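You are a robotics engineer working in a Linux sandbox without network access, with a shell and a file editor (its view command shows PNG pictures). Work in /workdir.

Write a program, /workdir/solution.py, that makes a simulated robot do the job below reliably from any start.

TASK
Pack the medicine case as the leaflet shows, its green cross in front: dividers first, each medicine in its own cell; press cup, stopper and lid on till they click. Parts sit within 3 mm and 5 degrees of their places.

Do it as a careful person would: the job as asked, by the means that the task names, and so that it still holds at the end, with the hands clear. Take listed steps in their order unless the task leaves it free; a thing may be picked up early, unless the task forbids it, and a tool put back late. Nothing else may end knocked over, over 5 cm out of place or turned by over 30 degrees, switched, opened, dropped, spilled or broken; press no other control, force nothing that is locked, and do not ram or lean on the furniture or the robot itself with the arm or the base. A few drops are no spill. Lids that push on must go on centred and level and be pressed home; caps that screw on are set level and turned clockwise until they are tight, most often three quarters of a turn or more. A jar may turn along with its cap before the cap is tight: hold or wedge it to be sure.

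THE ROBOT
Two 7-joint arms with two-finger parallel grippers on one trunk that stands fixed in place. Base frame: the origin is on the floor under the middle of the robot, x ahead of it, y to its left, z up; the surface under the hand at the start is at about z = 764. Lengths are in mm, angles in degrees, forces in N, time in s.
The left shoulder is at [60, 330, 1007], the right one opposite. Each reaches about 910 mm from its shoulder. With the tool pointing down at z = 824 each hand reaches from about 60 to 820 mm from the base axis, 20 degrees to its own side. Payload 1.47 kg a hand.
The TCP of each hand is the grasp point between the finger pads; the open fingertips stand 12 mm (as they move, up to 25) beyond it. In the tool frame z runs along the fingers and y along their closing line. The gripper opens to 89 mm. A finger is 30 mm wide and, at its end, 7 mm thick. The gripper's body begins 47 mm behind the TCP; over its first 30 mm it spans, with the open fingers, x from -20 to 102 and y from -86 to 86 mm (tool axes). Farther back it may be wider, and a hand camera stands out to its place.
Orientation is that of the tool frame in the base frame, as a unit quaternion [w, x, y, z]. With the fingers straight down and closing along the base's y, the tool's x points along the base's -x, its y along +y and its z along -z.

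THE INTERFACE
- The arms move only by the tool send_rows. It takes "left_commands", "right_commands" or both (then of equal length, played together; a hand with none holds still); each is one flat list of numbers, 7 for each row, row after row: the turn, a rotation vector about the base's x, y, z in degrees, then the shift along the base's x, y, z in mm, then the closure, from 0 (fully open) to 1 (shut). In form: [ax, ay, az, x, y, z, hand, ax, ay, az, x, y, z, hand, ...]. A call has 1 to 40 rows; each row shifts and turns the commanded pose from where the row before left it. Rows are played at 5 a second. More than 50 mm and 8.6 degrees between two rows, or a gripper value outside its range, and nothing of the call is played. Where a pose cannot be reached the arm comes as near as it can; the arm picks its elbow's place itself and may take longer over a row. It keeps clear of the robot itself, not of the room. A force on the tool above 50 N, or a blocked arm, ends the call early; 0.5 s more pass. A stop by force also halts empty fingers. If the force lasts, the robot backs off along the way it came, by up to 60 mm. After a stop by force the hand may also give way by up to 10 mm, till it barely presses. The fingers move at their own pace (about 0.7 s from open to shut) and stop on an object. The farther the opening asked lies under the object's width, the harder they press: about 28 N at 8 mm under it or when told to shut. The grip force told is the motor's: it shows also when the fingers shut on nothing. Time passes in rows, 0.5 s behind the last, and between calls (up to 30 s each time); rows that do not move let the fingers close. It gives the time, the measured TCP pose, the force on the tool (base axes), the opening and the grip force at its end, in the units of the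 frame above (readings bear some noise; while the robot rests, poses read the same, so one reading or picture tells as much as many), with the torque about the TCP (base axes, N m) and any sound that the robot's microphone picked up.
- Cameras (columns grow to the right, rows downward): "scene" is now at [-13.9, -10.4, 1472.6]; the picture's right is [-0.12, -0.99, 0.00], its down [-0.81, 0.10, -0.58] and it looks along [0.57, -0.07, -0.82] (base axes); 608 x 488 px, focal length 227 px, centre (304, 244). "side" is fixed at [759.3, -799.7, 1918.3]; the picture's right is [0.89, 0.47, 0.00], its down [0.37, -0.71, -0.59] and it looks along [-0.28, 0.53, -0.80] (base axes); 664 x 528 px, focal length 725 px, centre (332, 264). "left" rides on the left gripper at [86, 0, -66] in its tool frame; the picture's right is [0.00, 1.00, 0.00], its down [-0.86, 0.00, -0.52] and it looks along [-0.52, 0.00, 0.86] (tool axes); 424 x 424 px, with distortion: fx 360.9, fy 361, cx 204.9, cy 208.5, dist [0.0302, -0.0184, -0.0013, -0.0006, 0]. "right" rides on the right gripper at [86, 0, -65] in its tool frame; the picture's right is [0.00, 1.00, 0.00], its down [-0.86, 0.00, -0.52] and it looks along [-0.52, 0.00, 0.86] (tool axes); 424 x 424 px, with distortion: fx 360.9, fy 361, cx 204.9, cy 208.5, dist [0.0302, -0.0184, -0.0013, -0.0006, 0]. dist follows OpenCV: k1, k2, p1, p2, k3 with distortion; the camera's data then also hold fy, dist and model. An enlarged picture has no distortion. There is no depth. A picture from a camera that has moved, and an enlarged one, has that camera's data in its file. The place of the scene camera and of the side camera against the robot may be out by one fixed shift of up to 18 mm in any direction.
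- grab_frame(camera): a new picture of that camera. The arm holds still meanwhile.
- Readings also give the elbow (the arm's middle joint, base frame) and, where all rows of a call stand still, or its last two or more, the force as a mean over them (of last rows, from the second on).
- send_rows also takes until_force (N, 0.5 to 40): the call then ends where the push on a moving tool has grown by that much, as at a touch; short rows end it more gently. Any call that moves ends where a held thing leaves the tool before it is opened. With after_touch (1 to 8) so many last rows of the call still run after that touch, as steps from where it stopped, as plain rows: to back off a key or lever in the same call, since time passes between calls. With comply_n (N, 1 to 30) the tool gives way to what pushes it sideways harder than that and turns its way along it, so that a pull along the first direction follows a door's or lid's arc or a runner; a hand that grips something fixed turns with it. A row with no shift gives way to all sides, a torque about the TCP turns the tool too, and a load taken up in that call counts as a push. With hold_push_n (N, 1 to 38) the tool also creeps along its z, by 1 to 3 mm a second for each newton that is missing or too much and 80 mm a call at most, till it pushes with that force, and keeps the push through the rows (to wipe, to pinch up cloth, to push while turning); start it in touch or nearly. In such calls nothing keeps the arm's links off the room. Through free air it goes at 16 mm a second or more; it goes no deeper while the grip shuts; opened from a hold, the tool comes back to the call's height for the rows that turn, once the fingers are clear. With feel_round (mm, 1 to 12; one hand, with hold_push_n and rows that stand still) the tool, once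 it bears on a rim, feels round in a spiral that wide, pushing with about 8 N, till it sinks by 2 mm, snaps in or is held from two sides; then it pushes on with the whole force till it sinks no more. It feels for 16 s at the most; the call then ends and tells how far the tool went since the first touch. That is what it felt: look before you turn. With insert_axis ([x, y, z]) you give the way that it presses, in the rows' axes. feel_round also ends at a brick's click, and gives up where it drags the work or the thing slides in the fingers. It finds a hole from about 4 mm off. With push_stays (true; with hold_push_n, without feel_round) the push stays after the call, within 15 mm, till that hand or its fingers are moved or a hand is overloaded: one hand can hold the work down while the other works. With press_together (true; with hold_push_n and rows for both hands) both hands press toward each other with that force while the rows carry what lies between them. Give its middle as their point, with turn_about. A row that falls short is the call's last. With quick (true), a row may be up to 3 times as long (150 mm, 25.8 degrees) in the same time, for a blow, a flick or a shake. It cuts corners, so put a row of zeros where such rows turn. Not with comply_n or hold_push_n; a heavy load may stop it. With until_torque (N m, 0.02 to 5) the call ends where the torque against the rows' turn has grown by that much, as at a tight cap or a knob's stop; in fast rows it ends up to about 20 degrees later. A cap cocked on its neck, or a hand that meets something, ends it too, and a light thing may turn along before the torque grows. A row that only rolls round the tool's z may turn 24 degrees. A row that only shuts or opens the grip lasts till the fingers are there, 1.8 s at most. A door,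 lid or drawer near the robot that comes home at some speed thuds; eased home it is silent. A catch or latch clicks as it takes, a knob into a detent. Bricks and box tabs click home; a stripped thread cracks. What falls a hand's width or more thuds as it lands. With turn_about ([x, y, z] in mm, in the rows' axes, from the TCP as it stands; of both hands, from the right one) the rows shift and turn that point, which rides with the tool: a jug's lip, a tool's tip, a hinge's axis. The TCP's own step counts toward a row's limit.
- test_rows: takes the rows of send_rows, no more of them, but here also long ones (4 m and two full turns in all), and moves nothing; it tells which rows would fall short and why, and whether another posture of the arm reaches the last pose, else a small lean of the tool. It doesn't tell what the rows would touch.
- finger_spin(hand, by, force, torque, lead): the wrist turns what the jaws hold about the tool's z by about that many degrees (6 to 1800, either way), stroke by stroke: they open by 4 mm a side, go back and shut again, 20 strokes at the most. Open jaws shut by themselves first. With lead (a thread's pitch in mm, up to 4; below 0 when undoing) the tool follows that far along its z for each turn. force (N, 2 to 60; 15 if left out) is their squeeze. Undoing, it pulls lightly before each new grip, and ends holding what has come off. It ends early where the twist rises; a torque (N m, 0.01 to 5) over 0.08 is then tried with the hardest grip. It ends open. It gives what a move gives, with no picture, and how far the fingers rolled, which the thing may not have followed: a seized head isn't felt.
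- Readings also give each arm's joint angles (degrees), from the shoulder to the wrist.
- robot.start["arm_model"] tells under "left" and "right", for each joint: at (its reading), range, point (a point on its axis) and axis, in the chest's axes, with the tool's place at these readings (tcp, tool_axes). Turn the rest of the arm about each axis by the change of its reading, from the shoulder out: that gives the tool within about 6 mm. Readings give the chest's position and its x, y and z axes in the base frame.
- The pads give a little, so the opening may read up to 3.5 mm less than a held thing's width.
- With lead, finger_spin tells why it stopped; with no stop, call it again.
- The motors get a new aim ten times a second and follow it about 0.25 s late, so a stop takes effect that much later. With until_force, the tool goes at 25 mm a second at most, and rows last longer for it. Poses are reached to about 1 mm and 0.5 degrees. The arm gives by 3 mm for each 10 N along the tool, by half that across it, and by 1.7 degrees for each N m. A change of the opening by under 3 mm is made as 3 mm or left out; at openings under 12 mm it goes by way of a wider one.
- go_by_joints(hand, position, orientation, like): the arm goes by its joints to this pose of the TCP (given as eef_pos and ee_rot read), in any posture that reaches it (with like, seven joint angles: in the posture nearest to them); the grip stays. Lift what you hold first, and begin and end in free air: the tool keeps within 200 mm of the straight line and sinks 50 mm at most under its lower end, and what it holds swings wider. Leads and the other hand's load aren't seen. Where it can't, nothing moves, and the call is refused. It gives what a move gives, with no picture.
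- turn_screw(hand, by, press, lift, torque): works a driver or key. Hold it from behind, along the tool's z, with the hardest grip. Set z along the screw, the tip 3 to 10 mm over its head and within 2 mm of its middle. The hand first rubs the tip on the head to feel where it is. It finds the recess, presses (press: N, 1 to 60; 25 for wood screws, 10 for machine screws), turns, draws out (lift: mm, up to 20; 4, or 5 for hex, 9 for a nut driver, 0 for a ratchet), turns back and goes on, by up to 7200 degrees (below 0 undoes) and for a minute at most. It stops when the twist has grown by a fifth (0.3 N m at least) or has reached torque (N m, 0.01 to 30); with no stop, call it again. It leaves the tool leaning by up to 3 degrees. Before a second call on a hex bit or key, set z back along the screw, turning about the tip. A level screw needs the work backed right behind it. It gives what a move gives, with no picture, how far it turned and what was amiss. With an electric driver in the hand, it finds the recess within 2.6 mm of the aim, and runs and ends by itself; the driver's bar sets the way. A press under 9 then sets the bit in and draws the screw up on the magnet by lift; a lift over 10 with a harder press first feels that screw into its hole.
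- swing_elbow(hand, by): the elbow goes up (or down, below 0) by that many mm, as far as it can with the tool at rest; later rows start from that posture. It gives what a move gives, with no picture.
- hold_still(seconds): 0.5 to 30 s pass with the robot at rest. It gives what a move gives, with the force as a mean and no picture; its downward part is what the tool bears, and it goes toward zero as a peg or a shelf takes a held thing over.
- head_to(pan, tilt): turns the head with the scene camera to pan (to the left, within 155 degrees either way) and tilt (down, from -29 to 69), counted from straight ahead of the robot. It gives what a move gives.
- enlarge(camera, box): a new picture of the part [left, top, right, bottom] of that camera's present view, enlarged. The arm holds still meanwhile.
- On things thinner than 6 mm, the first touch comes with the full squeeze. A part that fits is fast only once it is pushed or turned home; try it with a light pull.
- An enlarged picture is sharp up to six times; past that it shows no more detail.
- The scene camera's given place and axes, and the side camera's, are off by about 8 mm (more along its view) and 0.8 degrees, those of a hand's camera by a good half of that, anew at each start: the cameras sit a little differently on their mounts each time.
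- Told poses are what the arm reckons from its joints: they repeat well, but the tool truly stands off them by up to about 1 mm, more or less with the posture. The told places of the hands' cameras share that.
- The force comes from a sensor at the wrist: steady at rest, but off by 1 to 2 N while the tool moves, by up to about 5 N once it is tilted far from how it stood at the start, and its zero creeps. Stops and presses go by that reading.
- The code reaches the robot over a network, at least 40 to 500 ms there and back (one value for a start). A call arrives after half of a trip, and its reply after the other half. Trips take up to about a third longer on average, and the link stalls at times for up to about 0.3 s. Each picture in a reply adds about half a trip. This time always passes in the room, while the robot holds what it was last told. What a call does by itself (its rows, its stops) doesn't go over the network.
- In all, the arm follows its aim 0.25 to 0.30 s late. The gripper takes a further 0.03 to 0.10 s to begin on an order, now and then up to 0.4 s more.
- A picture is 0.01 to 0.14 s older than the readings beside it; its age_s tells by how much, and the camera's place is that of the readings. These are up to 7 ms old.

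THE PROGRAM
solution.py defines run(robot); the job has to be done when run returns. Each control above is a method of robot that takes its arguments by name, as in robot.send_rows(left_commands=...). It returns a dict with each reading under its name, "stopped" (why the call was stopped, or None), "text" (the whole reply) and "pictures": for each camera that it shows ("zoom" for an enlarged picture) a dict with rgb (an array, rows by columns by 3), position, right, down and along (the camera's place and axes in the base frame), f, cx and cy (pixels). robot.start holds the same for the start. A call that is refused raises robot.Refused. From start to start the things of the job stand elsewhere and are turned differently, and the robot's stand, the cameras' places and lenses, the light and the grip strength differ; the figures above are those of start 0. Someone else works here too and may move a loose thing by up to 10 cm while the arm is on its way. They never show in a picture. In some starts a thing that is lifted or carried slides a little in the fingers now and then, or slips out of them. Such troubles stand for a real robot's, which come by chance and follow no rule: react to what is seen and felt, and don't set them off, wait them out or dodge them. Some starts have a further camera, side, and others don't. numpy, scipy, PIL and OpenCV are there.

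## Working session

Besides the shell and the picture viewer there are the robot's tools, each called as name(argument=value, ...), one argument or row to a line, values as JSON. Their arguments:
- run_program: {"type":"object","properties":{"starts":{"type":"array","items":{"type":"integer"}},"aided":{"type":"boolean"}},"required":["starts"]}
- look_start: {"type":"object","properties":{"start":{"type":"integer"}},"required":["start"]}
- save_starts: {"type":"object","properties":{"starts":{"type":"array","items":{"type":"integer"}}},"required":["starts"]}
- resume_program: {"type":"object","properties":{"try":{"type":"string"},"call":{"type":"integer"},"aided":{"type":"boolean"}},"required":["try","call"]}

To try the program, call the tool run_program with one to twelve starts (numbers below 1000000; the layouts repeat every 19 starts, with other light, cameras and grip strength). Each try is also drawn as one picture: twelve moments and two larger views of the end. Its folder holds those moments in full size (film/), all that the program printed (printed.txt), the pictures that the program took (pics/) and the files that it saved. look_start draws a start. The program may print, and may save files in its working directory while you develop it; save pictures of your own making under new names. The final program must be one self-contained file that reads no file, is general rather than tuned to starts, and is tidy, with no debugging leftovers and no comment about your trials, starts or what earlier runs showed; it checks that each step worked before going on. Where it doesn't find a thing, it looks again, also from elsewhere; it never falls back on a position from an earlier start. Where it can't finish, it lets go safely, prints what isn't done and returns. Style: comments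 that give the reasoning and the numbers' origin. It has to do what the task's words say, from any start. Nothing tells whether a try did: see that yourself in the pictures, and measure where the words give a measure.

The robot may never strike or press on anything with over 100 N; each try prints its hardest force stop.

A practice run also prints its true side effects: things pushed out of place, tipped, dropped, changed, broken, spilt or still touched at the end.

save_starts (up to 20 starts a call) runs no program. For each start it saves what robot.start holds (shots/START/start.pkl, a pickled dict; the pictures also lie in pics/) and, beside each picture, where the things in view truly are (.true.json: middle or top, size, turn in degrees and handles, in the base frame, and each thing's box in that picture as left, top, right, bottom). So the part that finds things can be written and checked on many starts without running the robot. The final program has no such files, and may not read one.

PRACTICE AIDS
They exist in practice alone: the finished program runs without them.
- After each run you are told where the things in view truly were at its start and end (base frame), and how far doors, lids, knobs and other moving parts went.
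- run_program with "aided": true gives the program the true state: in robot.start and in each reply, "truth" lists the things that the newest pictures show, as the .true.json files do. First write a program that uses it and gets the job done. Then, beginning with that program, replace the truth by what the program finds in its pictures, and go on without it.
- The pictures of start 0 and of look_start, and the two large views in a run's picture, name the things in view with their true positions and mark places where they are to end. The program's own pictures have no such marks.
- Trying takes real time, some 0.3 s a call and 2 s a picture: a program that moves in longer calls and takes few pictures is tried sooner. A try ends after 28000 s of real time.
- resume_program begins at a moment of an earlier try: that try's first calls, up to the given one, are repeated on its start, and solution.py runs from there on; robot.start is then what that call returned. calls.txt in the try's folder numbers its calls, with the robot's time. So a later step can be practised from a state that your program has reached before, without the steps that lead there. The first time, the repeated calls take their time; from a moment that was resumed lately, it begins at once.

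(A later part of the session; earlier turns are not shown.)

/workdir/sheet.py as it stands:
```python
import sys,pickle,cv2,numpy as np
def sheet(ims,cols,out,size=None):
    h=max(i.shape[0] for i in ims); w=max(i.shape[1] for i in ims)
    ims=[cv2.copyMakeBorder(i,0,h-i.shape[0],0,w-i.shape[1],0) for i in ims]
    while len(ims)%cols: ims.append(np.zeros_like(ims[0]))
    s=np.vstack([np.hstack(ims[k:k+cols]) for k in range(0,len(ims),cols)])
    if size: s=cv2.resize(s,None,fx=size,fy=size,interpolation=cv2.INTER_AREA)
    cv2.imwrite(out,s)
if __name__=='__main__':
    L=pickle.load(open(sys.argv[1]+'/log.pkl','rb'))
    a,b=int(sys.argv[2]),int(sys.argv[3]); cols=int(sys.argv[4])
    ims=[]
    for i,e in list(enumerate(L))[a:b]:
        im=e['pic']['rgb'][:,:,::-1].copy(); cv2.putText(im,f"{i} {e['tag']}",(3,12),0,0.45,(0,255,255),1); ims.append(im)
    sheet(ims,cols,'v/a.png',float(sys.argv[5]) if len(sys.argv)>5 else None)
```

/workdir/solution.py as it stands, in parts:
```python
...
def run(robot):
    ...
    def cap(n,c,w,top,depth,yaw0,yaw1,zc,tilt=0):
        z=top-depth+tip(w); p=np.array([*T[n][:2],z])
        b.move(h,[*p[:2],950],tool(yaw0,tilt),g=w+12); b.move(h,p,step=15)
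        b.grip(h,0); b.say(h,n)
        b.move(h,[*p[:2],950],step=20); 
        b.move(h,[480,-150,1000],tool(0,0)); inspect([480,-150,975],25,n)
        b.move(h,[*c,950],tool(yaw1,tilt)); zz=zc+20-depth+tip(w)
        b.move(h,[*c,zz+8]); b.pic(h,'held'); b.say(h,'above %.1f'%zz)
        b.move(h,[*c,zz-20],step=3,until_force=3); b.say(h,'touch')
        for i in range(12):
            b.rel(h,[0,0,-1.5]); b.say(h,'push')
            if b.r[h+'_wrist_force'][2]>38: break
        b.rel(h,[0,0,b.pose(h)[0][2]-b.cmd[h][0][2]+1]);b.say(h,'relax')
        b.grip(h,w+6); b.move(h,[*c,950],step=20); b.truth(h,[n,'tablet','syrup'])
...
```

```bash
cd /workdir; head -c 2500 runs/009*/printed.txt | cut -c1-200; rm v/a.png; python3 sheet.py runs/009* 1 7 3
```

```text
tube stopper [757.2, -351.9, 808.0] F [-3.1, -1.5, 12.2] T [0.02, -0.04, 0.0] w 0.0 22.2  
Traceback (most recent call last):
  File "solution.py", line 30, in run
    cap('tube stopper',cell(1,2),36,784,10,0,0,834)
    ~~~^^^^^^^^^^^^^^^^^^^^^^^^^^^^^^^^^^^^^^^^^^^^
  File "solution.py", line 21, in cap
    b.move(h,[480,-150,1000],tool(0,0)); inspect([480,-150,975],25,n)
                                         ~~~~~~~^^^^^^^^^^^^^^^^^^^^^
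  File "solution.py", line 15, in inspect
    b.zoom('left',[u-w,v-w,u+w,v+w],tag)
    ~~~~~~^^^^^^^^^^^^^^^^^^^^^^^^^^^^^^
  File "/workdir/devlib.py", line 39, in zoom
    H,W=s.robot.start['pictures'][c]['rgb'].shape[:2]; box=np.array(box,float); box[[0,2]]+=max(0,-box[0])-max(0,box[2]-W); box[[1,3]]+=max(0,-box[1])-max(0,box[3]-H)
        ~~~~~~~~~~~~~~~~~~~~~~~~~^^^
KeyError: 'left'Traceback (most recent call last):
  File "/workdir/sheet.py", line 10, in <module>
    L=pickle.load(open(sys.argv[1]+'/log.pkl','rb'))
                  ~~~~^^^^^^^^^^^^^^^^^^^^^^^^^^^^^
FileNotFoundError: [Errno 2] No such file or directory: 'runs/009_start13/log.pkl'
```

```bash
cd /workdir; sed -i "s/H,W=s.robot.start\['pictures'\]\[c\]\['rgb'\].shape\[:2\]/H,W={'scene':(488,608),'side':(528,664)}.get(c,(424,424))/" devlib.py
sed -i "s/cap('tube stopper',cell(1,2),36,784,10,0,0,834)/cap('tube stopper',cell(1,2),36,784,8,0,0,834,15)/" solution.py
sed -i "s/z=top-depth+tip(w); p=np.array(\[\*T\[n\]\[:2\],z\])/o=tool(0,tilt)@[0,0,-(tip(w)-5)]; p=np.array([*T[n][:2],top-depth+5])+o/; s/b.move(h,\[\*c,950\],tool(yaw1,tilt)); zz=zc+20-depth+tip(w)/c=c+o[:2]; b.move(h,[*c,950],tool(yaw1,tilt)); zz=zc+20-depth+5+o[2]/" solution.py; grep -n "o=\|zz=" solution.py
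```

```text
17:        o=tool(0,tilt)@[0,0,-(tip(w)-5)]; p=np.array([*T[n][:2],top-depth+5])+o
22:        c=c+o[:2]; b.move(h,[*c,950],tool(yaw1,tilt)); zz=zc+20-depth+5+o[2]
```

resume_program(
  try="008_start13",
  call=88,
  aided=true,
)

```text
start 13: the program ran to its end; ended at 209 s after 55 calls; force stops 1, the hardest at 50 N; side effects: none; picture: runs/010_start13/film.png
truly, at the start (base frame, mm): long divider middle [585.0, 250.0, 789.0], turned -90.0 degrees; short divider middle [420.0, 170.0, 789.0], turned -90.0 degrees; short divider middle [465.0, 170.0, 789.0], turned -90.0 degrees; short divider middle [510.0, 170.0, 789.0], turned -90.0 degrees; cough syrup bottle middle [462.0, -335.0, 809.0], turned 54.0 degrees; gauze roll middle [382.0, -306.0, 803.0], turned -14.0 degrees; tablet tube middle [529.0, -197.0, 801.0], turned 135.0 degrees; plaster carton middle [390.0, -364.0, 804.0], turned -119.0 degrees; eye drop bottle middle [385.0, -177.0, 805.0], turned -65.0 degrees; saline carton middle [461.0, -248.0, 804.0], turned 2.0 degrees; lotion bottle middle [480.0, -421.0, 810.0], turned 112.0 degrees; balm jar middle [448.0, -188.0, 802.0], turned -107.0 degrees; dosing cup middle [594.0, -213.0, 782.0], turned -97.0 degrees; tube stopper middle [767.0, -368.0, 774.0], turned 41.0 degrees; case lid middle [635.0, -40.0, 814.0], turned -90.0 degrees; medicine case middle [480.0, -40.0, 792.0], turned -90.0 degrees
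truly, at the end (base frame, mm): long divider middle [481.0, -40.0, 793.0], turned -90.0 degrees; short divider middle [480.0, -90.0, 793.0], turned 0.0 degrees; short divider middle [481.0, -40.0, 793.0], turned 0.0 degrees; short divider middle [481.0, 11.0, 793.0], turned 0.0 degrees; cough syrup bottle middle [507.0, 36.0, 813.0], turned 54.0 degrees; gauze roll middle [508.0, -16.0, 807.0], turned -13.0 degrees; tablet tube middle [507.0, -66.0, 805.0], turned 136.0 degrees; plaster carton middle [508.0, -116.0, 808.0], turned -90.0 degrees; eye drop bottle middle [385.0, -177.0, 805.0], turned -65.0 degrees; saline carton middle [461.0, -248.0, 804.0], turned 2.0 degrees; lotion bottle middle [480.0, -421.0, 810.0], turned 112.0 degrees; balm jar middle [448.0, -188.0, 802.0], turned -107.0 degrees; dosing cup middle [556.0, 2.0, 782.0], turned -69.0 degrees; tube stopper middle [507.0, -66.0, 836.0], turned 40.0 degrees; case lid middle [635.0, -40.0, 814.0], turned -90.0 degrees; medicine case middle [481.0, -40.0, 792.0], turned -90.0 degrees
, 15.6] T [-0.06, -0.02, 0.01] w 35.6 27.7  
push [505.2, -64.1, 862.1] F [-2.1, -1.7, 17.5] T [-0.08, -0.01, 0.0] w 35.6 27.8  
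push [505.7, -63.8, 861.2] F [-2.7, -2.4, 19.1] T [-0.17, 0.0, 0.01] w 35.6 27.2  {'heard': 'snap'}
push [506.1, -63.7, 861.2] F [-2.8, -1.5, 20.1] T [-0.13, 0.0, 0.0] w 35.6 27.5  
push [506.5, -63.6, 861.0] F [-2.6, -2.0, 22.9] T [-0.17, -0.01, 0.0] w 35.6 28.4  
push [507.0, -63.3, 861.0] F [-3.1, -2.5, 24.3] T [-0.17, -0.05, 0.0] w 35.6 27.6  
relax [502.5, -66.1, 861.5] F [-0.2, 0.3, 1.6] T [0.03, -0.03, 0.02] w 35.6 27.8  
    cough syrup bottle [507.0, 36.0, 813.0] 54.0 0
    tablet tube [507.0, -66.0, 805.0] 136.0 0
    tube stopper [507.0, -66.0, 836.0] 40.0 0
dosing cup [593.7, -212.2, 803.7] F [-0.2, 0.0, 0.1] T [0.01, -0.04, 0.0] w 29.9 28.3  
above 882.7 [513.5, 32.5, 925.8] F [7.0, -9.6, 0.4] T [1.43, 1.0, -0.04] w 29.9 28.3  {'right hand out of reach, approached as far as the arm can': 'row 1 (row 1: the arm would meet the other arm; short by 6.0 mm and 0.0 degrees)'}
touch [513.6, 31.2, 925.4] F [5.9, -10.7, 0.3] T [1.55, 0.87, 0.01] w 29.9 27.6  
push [513.6, 31.2, 925.4] F [6.0, -10.8, 0.4] T [1.56, 0.89, 0.01] w 29.9 27.9  
push [513.6, 31.2, 925.4] F [5.9, -10.8, 0.5] T [1.56, 0.87, 0.01] w 29.9 27.3  
push [513.6, 31.2, 925.4] F [5.9, -10.7, 0.2] T [1.54, 0.88, 0.01] w 29.9 27.7  
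push [513.6, 31.2, 925.4] F [6.0, -10.7, 0.2] T [1.55, 0.89, 0.0] w 29.9 27.8  
push [513.6, 31.2, 925.4] F [5.9, -10.6, 0.3] T [1.54, 0.87, 0.01] w 29.9 27.5  
push [513.6, 31.2, 925.4] F [6.0, -10.7, 0.4] T [1.55, 0.89, 0.01] w 29.9 28.1  
push [513.6, 31.2, 925.4] F [5.8, -10.7, 0.2] T [1.54, 0.85, 0.01] w 29.9 28.1  
push [513.6, 31.2, 925.4] F [5.9, -10.8, 0.4] T [1.57, 0.88, 0.01] w 29.9 27.7  
push [513.6, 31.2, 925.4] F [6.0, -10.7, 0.2] T [1.54, 0.89, 0.0] w 29.9 27.8  
push [513.6, 31.2, 925.4] F [6.0, -10.9, 0.3] T [1.59, 0.88, 0.0] w 29.9 27.7  
push [513.6, 31.2, 925.4] F [5.9, -10.7, 0.4] T [1.55, 0.87, 0.01] w 29.9 28.3  
push [513.6, 31.2, 925.4] F [6.0, -10.7, 0.2] T [1.55, 0.87, 0.0] w 29.9 27.7  
relax [515.9, 27.4, 993.3] F [3.0, -1.2, 1.1] T [0.14, 0.23, -0.07] w 29.9 28.3 stopped in row 3 (left hand): the force on the tool passed its limit at 50 N (the readings are from after the stop); the commanded pose is now the measured one {'stops so far': '1, the hardest at 50 N'}
    cough syrup bottle [507.0, 36.0, 813.0] 54.0 0
    tablet tube [507.0, -66.0, 805.0] 136.0 0
    dosing cup [556.0, 2.0, 782.0] -69.0 180
```

```bash
cd /workdir; head -n 12 runs/010*/printed.txt | cut -c1-150; rm v/a.png; python3 sheet.py runs/010* 1 5 4
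```

```text
tube stopper [762.5, -368.2, 799.5] F [-0.1, 0.0, 0.2] T [0.0, 0.0, 0.0] w 35.6 28.0  
above 869.6 [502.9, -65.2, 878.1] F [0.1, 0.2, 0.0] T [-0.01, 0.01, 0.0] w 35.6 27.8  
touch [503.5, -66.7, 862.9] F [-0.1, 0.1, 0.9] T [0.0, -0.03, 0.02] w 35.6 27.4 stopped in row 7 (right hand): the force on the tool changed by as muc
push [503.5, -66.6, 862.8] F [-0.3, -0.1, 2.4] T [-0.02, -0.02, 0.01] w 35.6 27.3  
push [503.9, -66.2, 862.6] F [-0.8, -0.7, 5.8] T [-0.03, 0.01, 0.01] w 35.6 27.7  
push [504.0, -65.5, 862.6] F [-1.7, -1.3, 7.8] T [-0.06, 0.03, 0.0] w 35.6 27.8  
push [504.0, -65.4, 862.5] F [-1.4, -1.2, 10.1] T [-0.04, 0.02, 0.01] w 35.6 27.0  
push [504.3, -65.1, 862.4] F [-1.6, -1.4, 11.6] T [-0.06, 0.03, 0.0] w 35.6 27.9  
push [504.7, -64.6, 862.3] F [-2.0, -1.7, 13.1] T [-0.08, 0.02, 0.0] w 35.6 27.7  
push [504.9, -64.4, 862.2] F [-1.7, -1.6, 15.6] T [-0.06, -0.02, 0.01] w 35.6 27.7  
push [505.2, -64.1, 862.1] F [-2.1, -1.7, 17.5] T [-0.08, -0.01, 0.0] w 35.6 27.8  
push [505.7, -63.8, 861.2] F [-2.7, -2.4, 19.1] T [-0.17, 0.0, 0.01] w 35.6 27.2  {'heard': 'snap'}rm: cannot remove 'v/a.png': No such file or directory
```

View /workdir/v/a.png

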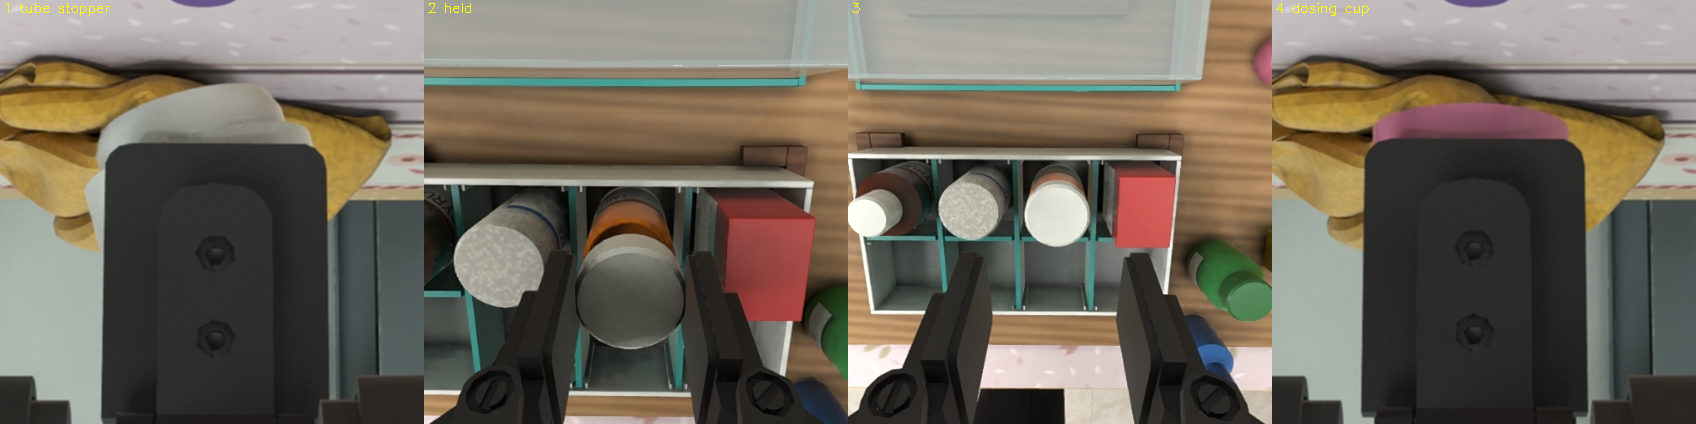

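```bash
mkdir -p /workdir/src; cd /workdir; df -h . | tail -1; cat > src/a_head.py <<'E'
"""Packs the medicine case: dividers, back row, stopper and cup, front row, lid.

Every part has a small solid model. A part is found by its colour, and measured by fitting the
model's edges to pictures from the hand cameras, which are first calibrated on the case itself.
Each part is measured where it stands, again in the fingers just above its place, and once more
after it is let go; whatever is not as it should be is picked up and placed anew.

Lengths are in mm, angles in degrees, forces in N. A pose is a 4 x 4 matrix.
"""
import itertools
import math

import cv2
import numpy as np
from scipy.spatial import ConvexHull
from scipy.spatial.transform import Rotation

X, Y, Z = np.eye(3)


class Trouble(Exception):
    """A step did not go as it should; the caller looks at the scene again and decides."""


# ------------------------------------------------------------------------------------ poses

def unit(v):
    return v / np.maximum(np.linalg.norm(v, axis=-1, keepdims=True), 1e-9)


def turn(axis, degrees):
    return Rotation.from_rotvec(np.asarray(axis, float) * degrees, degrees=True).as_matrix()


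def turn_vector(R):
    return Rotation.from_matrix(R).as_rotvec(degrees=True)


def angle_between(a, b):
    return math.degrees(math.acos(np.clip(unit(a) @ unit(b), -1, 1)))


def pose(p=(0, 0, 0), R=np.eye(3)):
    T = np.eye(4)
    T[:3, :3], T[:3, 3] = R, p
    return T


def inverse(T):
    return pose(-T[:3, :3].T @ T[:3, 3], T[:3, :3].T)


def apply(T, points):
    return np.asarray(points, float) @ T[:3, :3].T + T[:3, 3]


def shifted(T, by):
    return pose(T[:3, 3] + by, T[:3, :3])


def nudged(T, step):
    """T shifted by step[:3] and turned about its own origin by step[3:], in the base's axes."""
    return pose(T[:3, 3] + step[:3], turn(step[3:], 1) @ T[:3, :3])


def difference(T, start):
    """The step for which nudged(start, step) is T."""
    return np.r_[T[:3, 3] - start[:3, 3], turn_vector(T[:3, :3] @ start[:3, :3].T)]


def heading(v):
    return math.degrees(math.atan2(v[1], v[0]))


def pointing_down(yaw, lean=0.0):
    """Tool axes with the camera on the side `yaw` and the fingers leaning toward that side."""
    return turn(Z, yaw) @ turn(Y, -lean) @ np.diag([1.0, -1.0, -1.0])

E
cat > src/d_arm.py <<'E'

# ------------------------------------------------------------------------------------- arms

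FULL_OPENING = 88.9
ROW_SHIFT, ROW_TURN, MOST_ROWS = 45.0, 8.0, 40      # a little under the interface's limits
CAMERA_AT = np.array([86.0, 0.0, -66.0])            # in the tool frame, as the interface tells
CAMERA_ALONG = np.array([-0.518, 0.0, 0.855])
WRIST_BEHIND, WRIST_ASIDE = 247.0, 76.0             # from the TCP to joint 6, from arm_model
LONGEST_REACH = 636.0                               # shoulder to joint 6; 649 is fully stretched
JOINT_MARGIN = np.array([20, 10, 20, 8, 40, 10, 20])    # the arm picks its own elbow: leave room


class Link:
    """The robot, with its latest readings and the sounds heard so far."""

    def __init__(self, robot):
        self.robot, self.readings, self.sounds = robot, dict(robot.start), []

    def call(self, control, **arguments):
        try:
            reply = getattr(self.robot, control)(**arguments)
        except self.robot.Refused as refusal:
            raise Trouble(f"{control} was refused: {refusal}") from None
        self.readings.update(reply)
        if reply.get("heard"):
            self.sounds.append(str(reply["heard"]))
        return reply


class Arm:
    """One arm. Rows are steps from the commanded pose, so that pose is tracked in `aim`."""

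    def __init__(self, link, name):
        self.link, self.name = link, name
        self.side = 1 if name == "left" else -1
        start = link.robot.start
        self.model = {k: np.array(v) for k, v in start["arm_model"][name].items()}
        self.chest = pose(start["chest position"], np.array(start["chest axes"]).T)
        self.shoulder = apply(self.chest, self.model["point"][0])
        self.aim, self.asked = self.pose, self.opening

    def reading(self, what):
        return np.array(self.link.readings[f"{self.name}_{what}"], float)

    @property
    def pose(self):
        w, x, y, z = self.reading("ee_rot")
        return pose(self.reading("eef_pos"), Rotation.from_quat([x, y, z, w]).as_matrix())

    @property
    def opening(self):
        return float(self.reading("gripper_width"))

    @property
    def force(self):
        return self.reading("wrist_force")

    def forward(self, joints):
        """The tool's pose at these joint angles, and each joint's axis and a point on it."""
        T, axes, points = self.chest, [], []
        turns = Rotation.from_rotvec(self.model["axis"] * (joints - self.model["at"])[:, None],
                                     degrees=True).as_matrix()
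        for R, axis, point in zip(turns, self.model["axis"], self.model["point"]):
            axes.append(T[:3, :3] @ axis)
            points.append(apply(T, point))
            T = T @ pose(point - R @ point, R)
        tool = T @ pose(self.model["tcp"], self.model["tool_axes"].T)
        return tool, np.array(axes), np.array(points)

    def stretch(self, T):
        """The least distance from the shoulder to the wrist with which the tool can be at T."""
        d = T[:3, 3] - WRIST_BEHIND * T[:3, 2] - self.shoulder
        along = d @ T[:3, 2]
        return math.hypot(along, math.sqrt(max(d @ d - along ** 2, 0)) - WRIST_ASIDE)

    def posture(self, T, margin=1.0):
        """Joint angles for T with the elbow straight up; None if they are near their limits."""
        if not 230 < self.stretch(T) < LONGEST_REACH + 10 * (1 - margin):
            return None
        d = T[:3, 3] - WRIST_BEHIND * T[:3, 2] - self.shoulder
        joints = np.array([-self.side * heading(d), 15, 0, 100, 0, 65, 0.0])
        free = [0, 1, 3, 4, 5, 6]
        for count in range(30):
            tool, axes, points = self.forward(joints)
            if count == 0:      # begin with joint 7 on the right side of its circle
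                x = T[:3, 0] - T[:3, 2] * (T[:3, 0] @ tool[:3, 2]) / max(T[:3, 2] @ tool[:3, 2], 0.3)
                joints[6] = math.degrees(math.atan2(np.cross(tool[:3, 0], x) @ axes[6],
                                                    tool[:3, 0] @ x))
                continue
            error = difference(T, tool) * [1, 1, 1, 4, 4, 4]    # a degree counts as 4 mm
            if np.abs(error).max() < 0.3:
                joints[6] = (joints[6] + 180) % 360 - 180
                low, high = self.model["range"].T
                room = np.minimum(joints - low, high - joints)
                return joints if (room > margin * JOINT_MARGIN).all() else None
            J = np.c_[np.cross(axes, tool[:3, 3] - points) * math.pi / 180, 4 * axes][free].T
            step = np.linalg.solve(J.T @ J + 0.02 * np.eye(6), J.T @ error)
            joints[free] += step * min(1, 25 / np.abs(step).max())
            joints[3] = max(joints[3], 26)      # keep the elbow bent the usual way
        return None

    def rows_through(self, poses, step=ROW_SHIFT):
        rows, last = [], self.aim
        closure = float(np.clip(1 - self.asked / FULL_OPENING, 0, 1))
        for T in poses:
            d = difference(T, last)
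            count = max(1, math.ceil(max(np.linalg.norm(d[:3]) / step,
                                         np.linalg.norm(d[3:]) / ROW_TURN)))
            rows += [[*map(float, d[3:] / count), *map(float, d[:3] / count), closure]] * count
            last = T
        return rows

    def move(self, *poses, step=ROW_SHIFT, touch=None):
        """Goes straight through the poses; with `touch` (N), True if that force ended the move."""
        rows = self.rows_through(poses, step)
        options = {"until_force": float(touch)} if touch else {}
        for first in range(0, len(rows), MOST_ROWS):
            flat = sum(rows[first:first + MOST_ROWS], [])
            reply = self.link.call("send_rows", **{f"{self.name}_commands": flat}, **options)
            short = [text for key, text in reply.items() if "out of reach" in key]
            if reply["stopped"] or short:
                self.resume_aim()
                if touch and "as much as was asked" in str(reply["stopped"]):
                    return True
                raise Trouble(f"the {self.name} arm stopped: {reply['stopped'] or short[0]}")
        self.aim = poses[-1]
        return False

    def resume_aim(self):
        """After a stop the robot commands the pose that it has reached."""
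        self.aim = self.pose

    def open_to(self, width):
        self.asked = min(width, FULL_OPENING)
        self.move(self.aim)

    def way_to(self, T):
        """Poses along the straight line to T that turn the wrist the way its joints allow."""
        here, there = self.posture(self.aim, margin=0), self.posture(T, margin=0)
        if here is None or there is None:
            return [T]
        count = int(np.abs(there - here)[4:].max() // 45) + 1
        return [pose(self.aim[:3, 3] + (T[:3, 3] - self.aim[:3, 3]) * part,
                     self.forward(here + (there - here) * part)[0][:3, :3])
                for part in np.arange(1, count) / count] + [T]

    def go_by_joints(self, T):
        x, y, z, w = Rotation.from_matrix(T[:3, :3]).as_quat()
        self.link.call("go_by_joints", hand=self.name, position=T[:3, 3].tolist(),
                       orientation=[w, x, y, z], like=self.posture(T, margin=0).tolist())
        self.resume_aim()

E
cat > t2.py <<'E'
import pickle,numpy as np,time
exec(open('src/a_head.py').read()+open('src/d_arm.py').read())
class Rb: pass
rb=Rb(); rb.start=pickle.load(open('shots/12/start.pkl','rb'))
l=Link(rb); a=Arm(l,'right'); b=Arm(l,'left')
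np.set_printoptions(precision=1,suppress=True)
print(a.forward(np.array([15.2,-12.4,2.8,124.5,0.8,67.7,17.8]))[0])
t=time.time()
for arm,p,y,le in [(a,[450,-200,1000],0,0),(b,[500,250,1000],-90,0),(a,[840,-112,800],15,30),(a,[840,-112,800],15,25),(a,[500,-300,820],0,70),(a,[500,-300,820],30,70),(a,[500,-300,820],60,70),(a,[600,-300,820],0,70),(a,[363,-474,790],180,55),(a,[363,-474,790],90,55),(a,[363,-474,790],0,55),(a,[363,-474,790],-90,55),(a,[564,-474,790],170,55),(a,[300,-200,850],0,0),(a,[271,-287,790],90,55),(a,[271,-287,790],-90,55)]:
    T=pose(p,pointing_down(y,le)); print(p,y,le,round(arm.stretch(T)),arm.posture(T))
print(time.time()-t)
E
python3 t2.py
```

```text
/dev/vda        252G  1.6G   80G   2% /
[[   1.    -0.     0.   450.8]
 [  -0.    -1.     0.  -200.6]
 [   0.    -0.    -1.  1000.6]
 [   0.     0.     0.     1. ]]
[450, -200, 1000] 0 0 412 [ 18.4 -12.3   0.  124.5  -0.   67.8  18.4]
[500, 250, 1000] -90 0 442 [ 10.3  -5.4   0.  117.5   0.   67.9 -79.7]
[840, -112, 800] 15 30 622 [15.7 64.5  0.  56.5 -0.7 29.   1.2]
[840, -112, 800] 15 25 637 None
[500, -300, 820] 0 70 233 None
[500, -300, 820] 30 70 225 None
[500, -300, 820] 60 70 305 None
[600, -300, 820] 0 70 328 [  5.9  43.9   0.  141.9   5.7 -75.8   0.6]
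[363, -474, 790] 180 55 480 None
[363, -474, 790] 90 55 403 None
[363, -474, 790] 0 55 143 None
[363, -474, 790] -90 55 242 None
[564, -474, 790] 170 55 682 None
[300, -200, 850] 0 0 217 None
[271, -287, 790] 90 55 204 None
[271, -287, 790] -90 55 268 None
0.016452550888061523
```

```bash
cd /workdir; sed -i 's/if not 230 < self.stretch/if not 175 < self.stretch/' src/d_arm.py
cat > src/z_harness.py <<'E'

# ---- development harness: records every call for offline replay
import pickle as _pickle, time as _time
_run = run
class _Rec:
    def __init__(s, robot):
        s.r = robot; s.Refused = robot.Refused; s.start = robot.start; s.log = []; s.tag = ''
    def __getattr__(s, name):
        def f(**kw):
            try: rep = getattr(s.r, name)(**kw)
            except s.Refused as e:
                s.log.append(dict(call=name, kw=kw, refused=str(e), tag=s.tag)); raise
            keep = dict(rep)
            keep['pictures'] = {c: dict(p, rgb=cv2.imencode('.png', p['rgb'], [cv2.IMWRITE_PNG_COMPRESSION, 1])[1]) for c, p in rep.get('pictures', {}).items()}
            s.log.append(dict(call=name, kw=kw, reply=keep, tag=s.tag))
            return rep
        return f
def run(robot):
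    rec = _Rec(robot); t0 = _time.time()
    try: _run(rec)
    finally:
        _pickle.dump(dict(start=rec.start, log=rec.log), open('rec.pkl', 'wb'))
        print('wall %.0f s, cpu %.0f s, %d calls, %d pictures' % (_time.time() - t0, _time.process_time(), len(rec.log), sum(len(e.get('reply', {}).get('pictures', {})) for e in rec.log)))
E
cat > collect.py <<'E'
def run(robot):
    link=Link(robot); L,R=Arm(link,'left'),Arm(link,'right')
    def park(a): return pose([330,a.side*470,1090],pointing_down(a.side*20,0))
    for a in (L,R):
        p=park(a); a.move(pose(p[:3,3],a.aim[:3,:3])); a.go_by_joints(p)
    link.call('head_to',pan=0,tilt=50)
    robot.tag='head'; r=link.call('grab_frame',camera='scene'); P=r['pictures']['scene']
    def pr(X):
        d=np.array(X,float)-P['position']; return np.array([P['cx']+P['f']*(d@P['right'])/(d@P['along']), P['cy']+P['f']*(d@P['down'])/(d@P['along'])])
    def zoom(c,box,tag):
        robot.tag=tag; H,W=(488,608) if c=='scene' else (424,424)
        box=np.array(box,float); box[[0,2]]+=max(0,-box[0])-max(0,box[2]-W); box[[1,3]]+=max(0,-box[1])-max(0,box[3]-H)
        return link.call('enlarge',camera=c,box=[int(round(v)) for v in box])
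    T={}; S=[]
    for t in r['truth']+robot.start['truth']:
        if t['name']=='short divider': S.append(np.array(t['centre']))
        T[t['name']]=np.array(t['centre'])
    K=T['long divider']-[105,290,-3]
    q=np.array([pr([x,y,z]) for x,y,z in [(300,550,764),(300,-650,764),(1100,0,1050),(250,0,764)]])
    zoom('scene',[*q.min(0),*q.max(0)],'headzoom')
    q=np.array([pr(K+d) for d in [(240,200,-20),(240,-240,-20),(480,200,250),(480,-240,250)]])
    zoom('scene',[*q.min(0),*q.max(0)],'leaflet')
    def look(a,target,dist,options,rad,tag):
        for yaw,lean in options:
            Rr=pointing_down(yaw,lean); t=pose(target-Rr@(CAMERA_ALONG*dist+CAMERA_AT),Rr)
            if a.posture(t) is not None and t[2,3]>900:
                try: a.move(*a.way_to(t),t)
                except Trouble as e: print(tag,e,a.reading('joint angles'),a.posture(t)); continue
                w=min(361*rad/dist,204)
                zoom(a.name,[0,0,424,424] if w==204 else [205-w,208-w,205+w,208+w],tag)
                dq=a.reading('joint angles')-a.posture(t)
                if abs(dq[2])>35: print(tag,'drift',dq.round())
                return
        print('no view',tag)
    for a in (L,R):
        az=heading(K-a.shoulder)
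        for y,le in [(az+a.side*140,0),(az+a.side*75,10),(az,50),(az,20),(az-a.side*75,15),(az-a.side*140,5)]:
            look(a,K+[0,0,15],300,[(y,le+d) for d in (0,10,-10,20,-20)],135,'calib')
        if a is L:
            look(a,K+[155,0,0],330,[(az,50),(az,60)],150,'lid')
            look(a,K+[155,0,0],330,[(az+140,0),(az+140,-10),(az+140,-20)],150,'lid')
            look(a,K+[30,270,0],400,[(0,31),(0,45)],999,'racks')
            look(a,K+[30,270,0],330,[(150,0),(150,-10)],999,'racks')
        else:
            for d in [(-20,-200),(170,-220),(170,-400),(-20,-420)]:
                tg=K+[*d,0]; az=heading(tg-a.shoulder)
                look(a,tg,400,[(az,le) for le in (31,40,50,20)],999,'survey')
            for n in ['cough syrup bottle','gauze roll','tablet tube','plaster carton','eye drop bottle','saline carton','lotion bottle','balm jar','dosing cup','tube stopper']:
                az=heading(T[n]-a.shoulder); rad=65 if T[n][2]>783 or 'tablet' in n or 'eye' in n else 40
                look(a,T[n],260,[(az,le) for le in (50,60,40)],rad,n)
                look(a,T[n],260,[(az+s*y,le) for y,le in ((0,5),(0,15),(70,10),(110,5),(140,0),(140,-10),(140,-20),(0,30)) for s in (1,-1)],rad,n)
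        a.move(shifted(a.aim,[0,0,max(0,1000-a.aim[2,3])*0.5])) if a.posture(shifted(a.aim,[0,0,50])) is not None else None
        a.move(*a.way_to(park(a)))
E
cat src/a_head.py src/d_arm.py collect.py src/z_harness.py > solution.py
```

```text
(no output)
```

run_program(
  starts=[20],
  aided=true,
)

```text
start 20: the program ran to its end; ended at 121 s after 82 calls; force stops 0; side effects: none; picture: runs/011_start20/film.png
truly, at the start (base frame, mm): long divider middle [585.0, 200.0, 789.0], turned -90.0 degrees; short divider middle [420.0, 120.0, 789.0], turned -90.0 degrees; short divider middle [465.0, 120.0, 789.0], turned -90.0 degrees; short divider middle [510.0, 120.0, 789.0], turned -90.0 degrees; cough syrup bottle middle [501.0, -508.0, 809.0], turned 83.0 degrees; gauze roll middle [376.0, -309.0, 803.0], turned 67.0 degrees; tablet tube middle [374.0, -184.0, 801.0], turned 54.0 degrees; plaster carton middle [380.0, -505.0, 804.0], turned -43.0 degrees; eye drop bottle middle [654.0, -492.0, 805.0], turned 142.0 degrees; saline carton middle [356.0, -385.0, 801.0], turned 63.0 degrees; lotion bottle middle [531.0, -431.0, 810.0], turned 2.0 degrees; balm jar middle [538.0, -245.0, 802.0], turned 8.0 degrees; dosing cup middle [601.0, -294.0, 782.0], turned 26.0 degrees; tube stopper middle [708.0, -242.0, 779.0], turned -36.0 degrees; case lid middle [635.0, -90.0, 814.0], turned -90.0 degrees; medicine case middle [480.0, -90.0, 792.0], turned -90.0 degrees
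truly, at the end (base frame, mm): long divider middle [585.0, 200.0, 789.0], turned -90.0 degrees; short divider middle [420.0, 120.0, 789.0], turned -90.0 degrees; short divider middle [465.0, 120.0, 789.0], turned -90.0 degrees; short divider middle [510.0, 120.0, 789.0], turned -90.0 degrees; cough syrup bottle middle [501.0, -508.0, 809.0], turned 83.0 degrees; gauze roll middle [376.0, -309.0, 803.0], turned 67.0 degrees; tablet tube middle [374.0, -184.0, 801.0], turned 54.0 degrees; plaster carton middle [380.0, -505.0, 804.0], turned -43.0 degrees; eye drop bottle middle [654.0, -492.0, 805.0], turned 142.0 degrees; saline carton middle [356.0, -385.0, 801.0], turned 63.0 degrees; lotion bottle middle [531.0, -431.0, 810.0], turned 2.0 degrees; balm jar middle [538.0, -245.0, 802.0], turned 8.0 degrees; dosing cup middle [601.0, -294.0, 782.0], turned 26.0 degrees; tube stopper middle [708.0, -242.0, 779.0], turned -36.0 degrees; case lid middle [635.0, -90.0, 814.0], turned -90.0 degrees
truly, parts that move: right tool box catch turns from 0 (shut) to 100 (open) degrees: 0 at the start, 0 to 0 on the way, 0 at the end
calib drift [-51.  11.  63.  -1. -23.   4.  15.]
calib drift [-42.  15.  64.  -3. -34.  12.  18.]
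calib drift [-116.   50.  112.  -12. -101.   33.   75.]
calib drift [-69.  28.  85.  -3. -48.  13.  29.]
calib drift [-52.  35.  89.  -2. -61.  11.  34.]
calib drift [-53.  40.  94.  -4. -57.  21.  34.]
lid drift [ -89.   40.   87.   -2. -162.   17.  124.]
lid drift [-20.   8.  51.  -3. -38.   6.  13.]
racks drift [-114.   77.  135.   -4.  -42.   25.   29.]
no view racks
calib drift [-65.  -9.  59.  -0.  16.   2. -13.]
calib drift [-65.   1.  66.   0.  -3.  -0.   1.]
survey drift [-51.  -4.  47.  -0.  16.   1. -11.]
survey drift [-41.  -1.  40.  -0.   6.   0.  -5.]
cough syrup bottle drift [-43.   2.  44.  -0.  -4.   0.   3.]
no view gauze roll
gauze roll drift [-48. -10.  41.  -1.  28.   6. -24.]
no view tablet tube
tablet tube drift [-58. -14.  51.  -1.  31.   7. -25.]
no view plaster carton
no view saline carton
wall 145 s, cpu 2 s, 82 calls, 38 pictures
```

```bash
cd /workdir; cat > rec.py <<'E'
import pickle,cv2,numpy as np,glob,sys
from sheet import sheet
def load(run):
    if not run.startswith('runs/'): run=glob.glob('/workdir/runs/%s*'%run)[0]
    d=pickle.load(open(run+'/rec.pkl','rb'))
    for e in d['log']:
        for p in e.get('reply',{}).get('pictures',{}).values(): p['rgb']=cv2.imdecode(p['rgb'],1)
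    return d
def pics(d):
    read=dict(d['start']); out=[]
    for i,e in enumerate(d['log']):
        r=e.get('reply',{}); read.update(r)
        for c,p in r.get('pictures',{}).items(): out.append(dict(i=i+1,tag=e['tag'],cam=e['kw']['camera'],pic=p,read=dict(read),truth=r.get('truth')))
    return out
if __name__=='__main__':
    P=pics(load(sys.argv[1])); sel=eval('list(range(len(P)))[%s]'%sys.argv[2]) if ':' in sys.argv[2] else eval('['+sys.argv[2]+']')
    ims=[]
    for k in sel:
        e=P[k]; im=e['pic']['rgb'][:,:,::-1].copy()
        if im.shape[1]>424: im=cv2.resize(im,(424,int(424*im.shape[0]/im.shape[1])),interpolation=cv2.INTER_AREA)
        cv2.putText(im,f"{k} c{e['i']} {e['cam'][0]} {e['tag']}",(3,18),0,0.65,(0,255,255),2); ims.append(im)
    sheet(ims,int(sys.argv[3]),'v/a.png',float(sys.argv[4]) if len(sys.argv)>4 else None)
E
python3 rec.py 011 0:40 8 0.58; python3 -c "
from rec import *
d=load('011'); P=pics(d)
print({k:v for k,v in P[17]['pic'].items() if k!='rgb'})
print(list(d['log'][P[17]['i']-1]['reply']))
"
```

```text
{'position': array([ 349.4,  -67.5, 1077. ]), 'right': array([ 0.1713,  0.9852, -0.0036]), 'down': array([ 0.8843, -0.1522,  0.4415]), 'along': array([ 0.4345, -0.0788, -0.8972]), 'f': 474.8, 'cx': 211.7, 'cy': 212.2, 'age_s': 0.019}
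['stopped', 'text', '1.32 times; it has an f, cx and cy of its own', 'truth', 'pictures']
```

View /workdir/v/a.png

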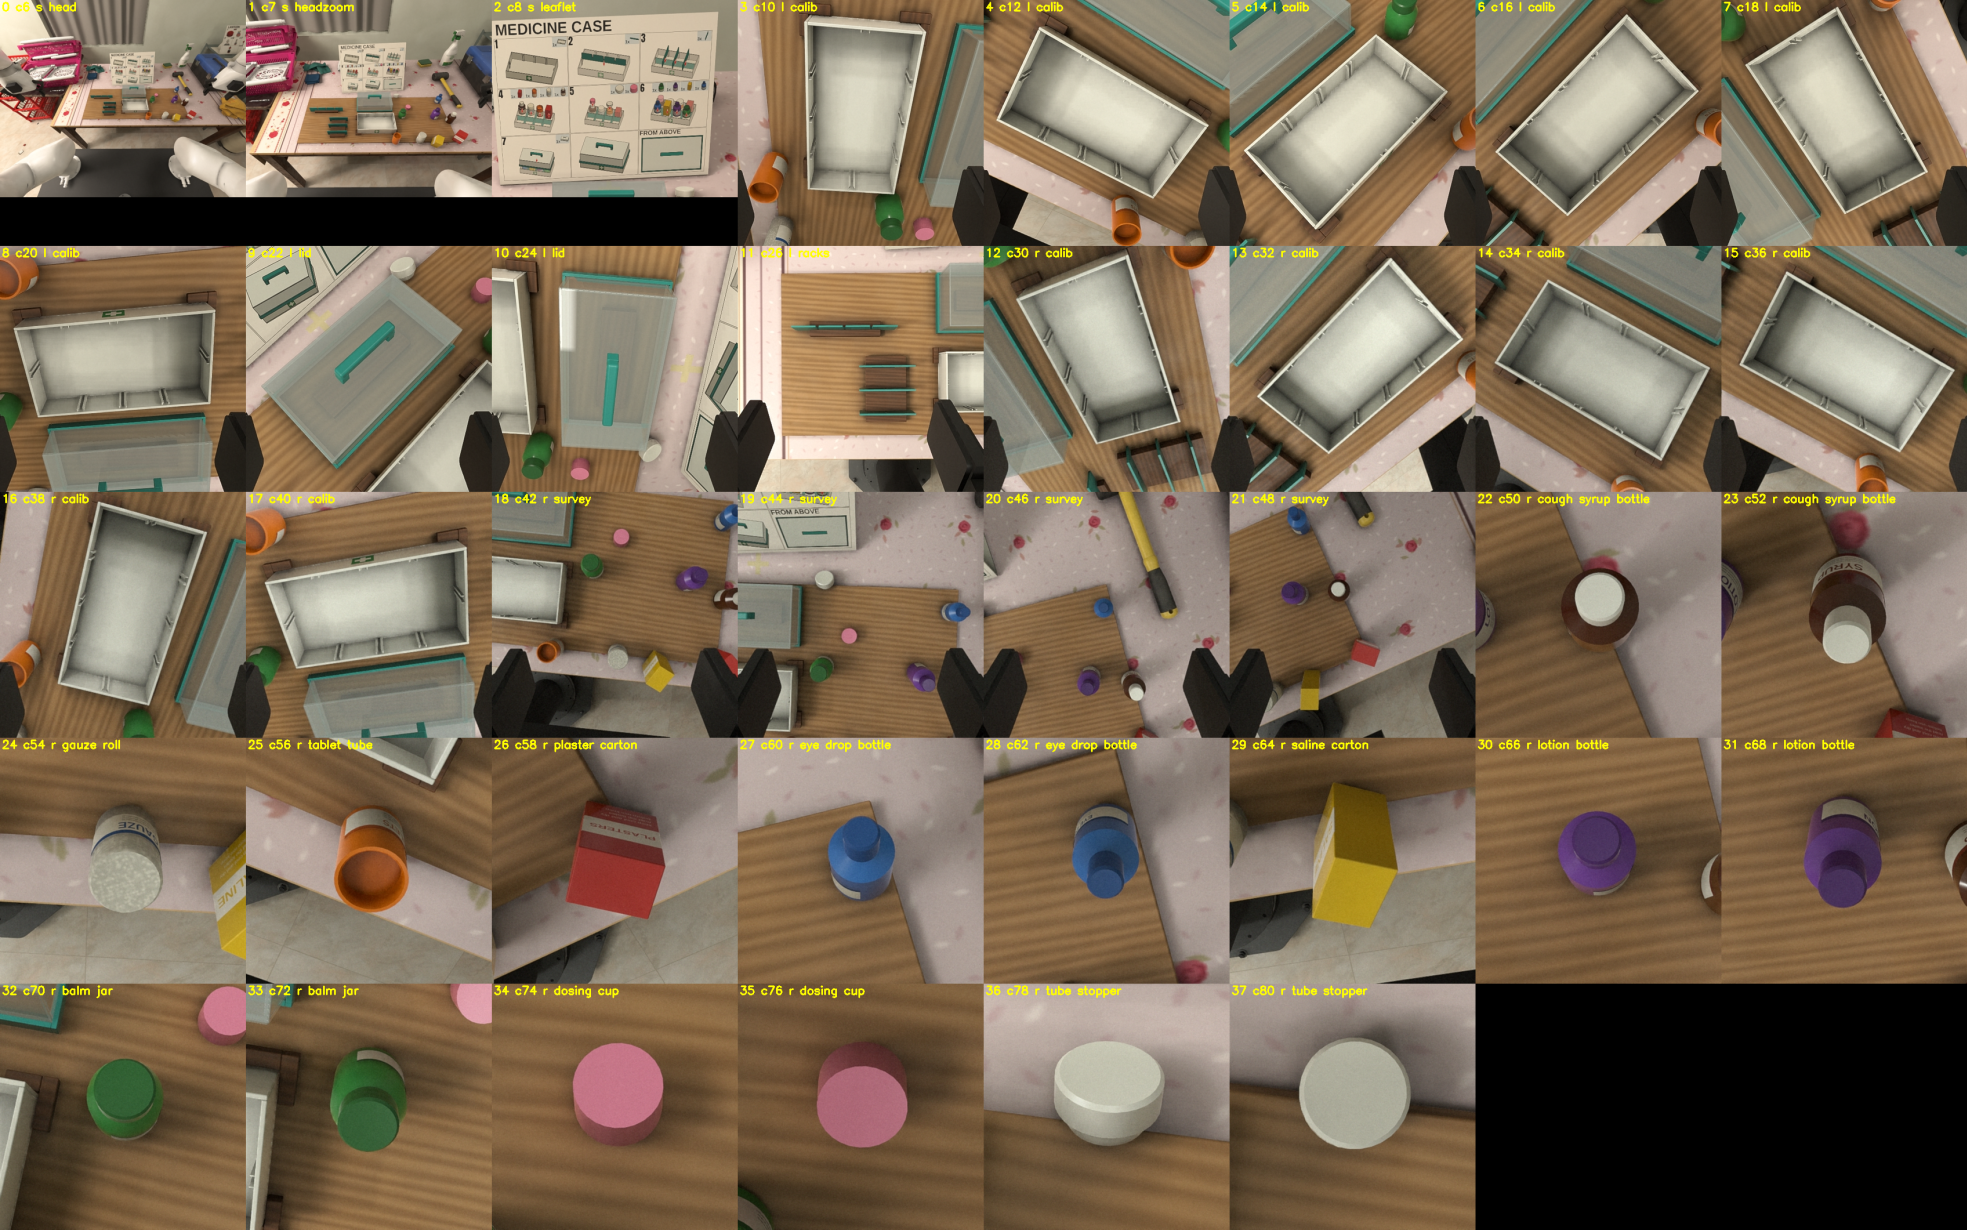

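```bash
cd /workdir; python3 - <<'E'
s=open('collect.py').read()
s=s.replace("if abs(dq[2])>35: print(tag,'drift',dq.round())","pass")
s=s.replace("[(az,le) for le in (50,60,40)],rad,n)","[(az,le) for le in (50,60,40)]+[(az+s*y,le) for y,le in ((130,10),(100,20),(60,30)) for s in (-1,1)],rad,n)")
s=s.replace("[(150,0),(150,-10)],999","[(150,0),(150,-10),(120,0),(-120,0),(-120,-10)],999")
open('collect.py','w').write(s)
E
cat src/a_head.py src/d_arm.py collect.py src/z_harness.py > solution.py
```

```text
(no output)
```

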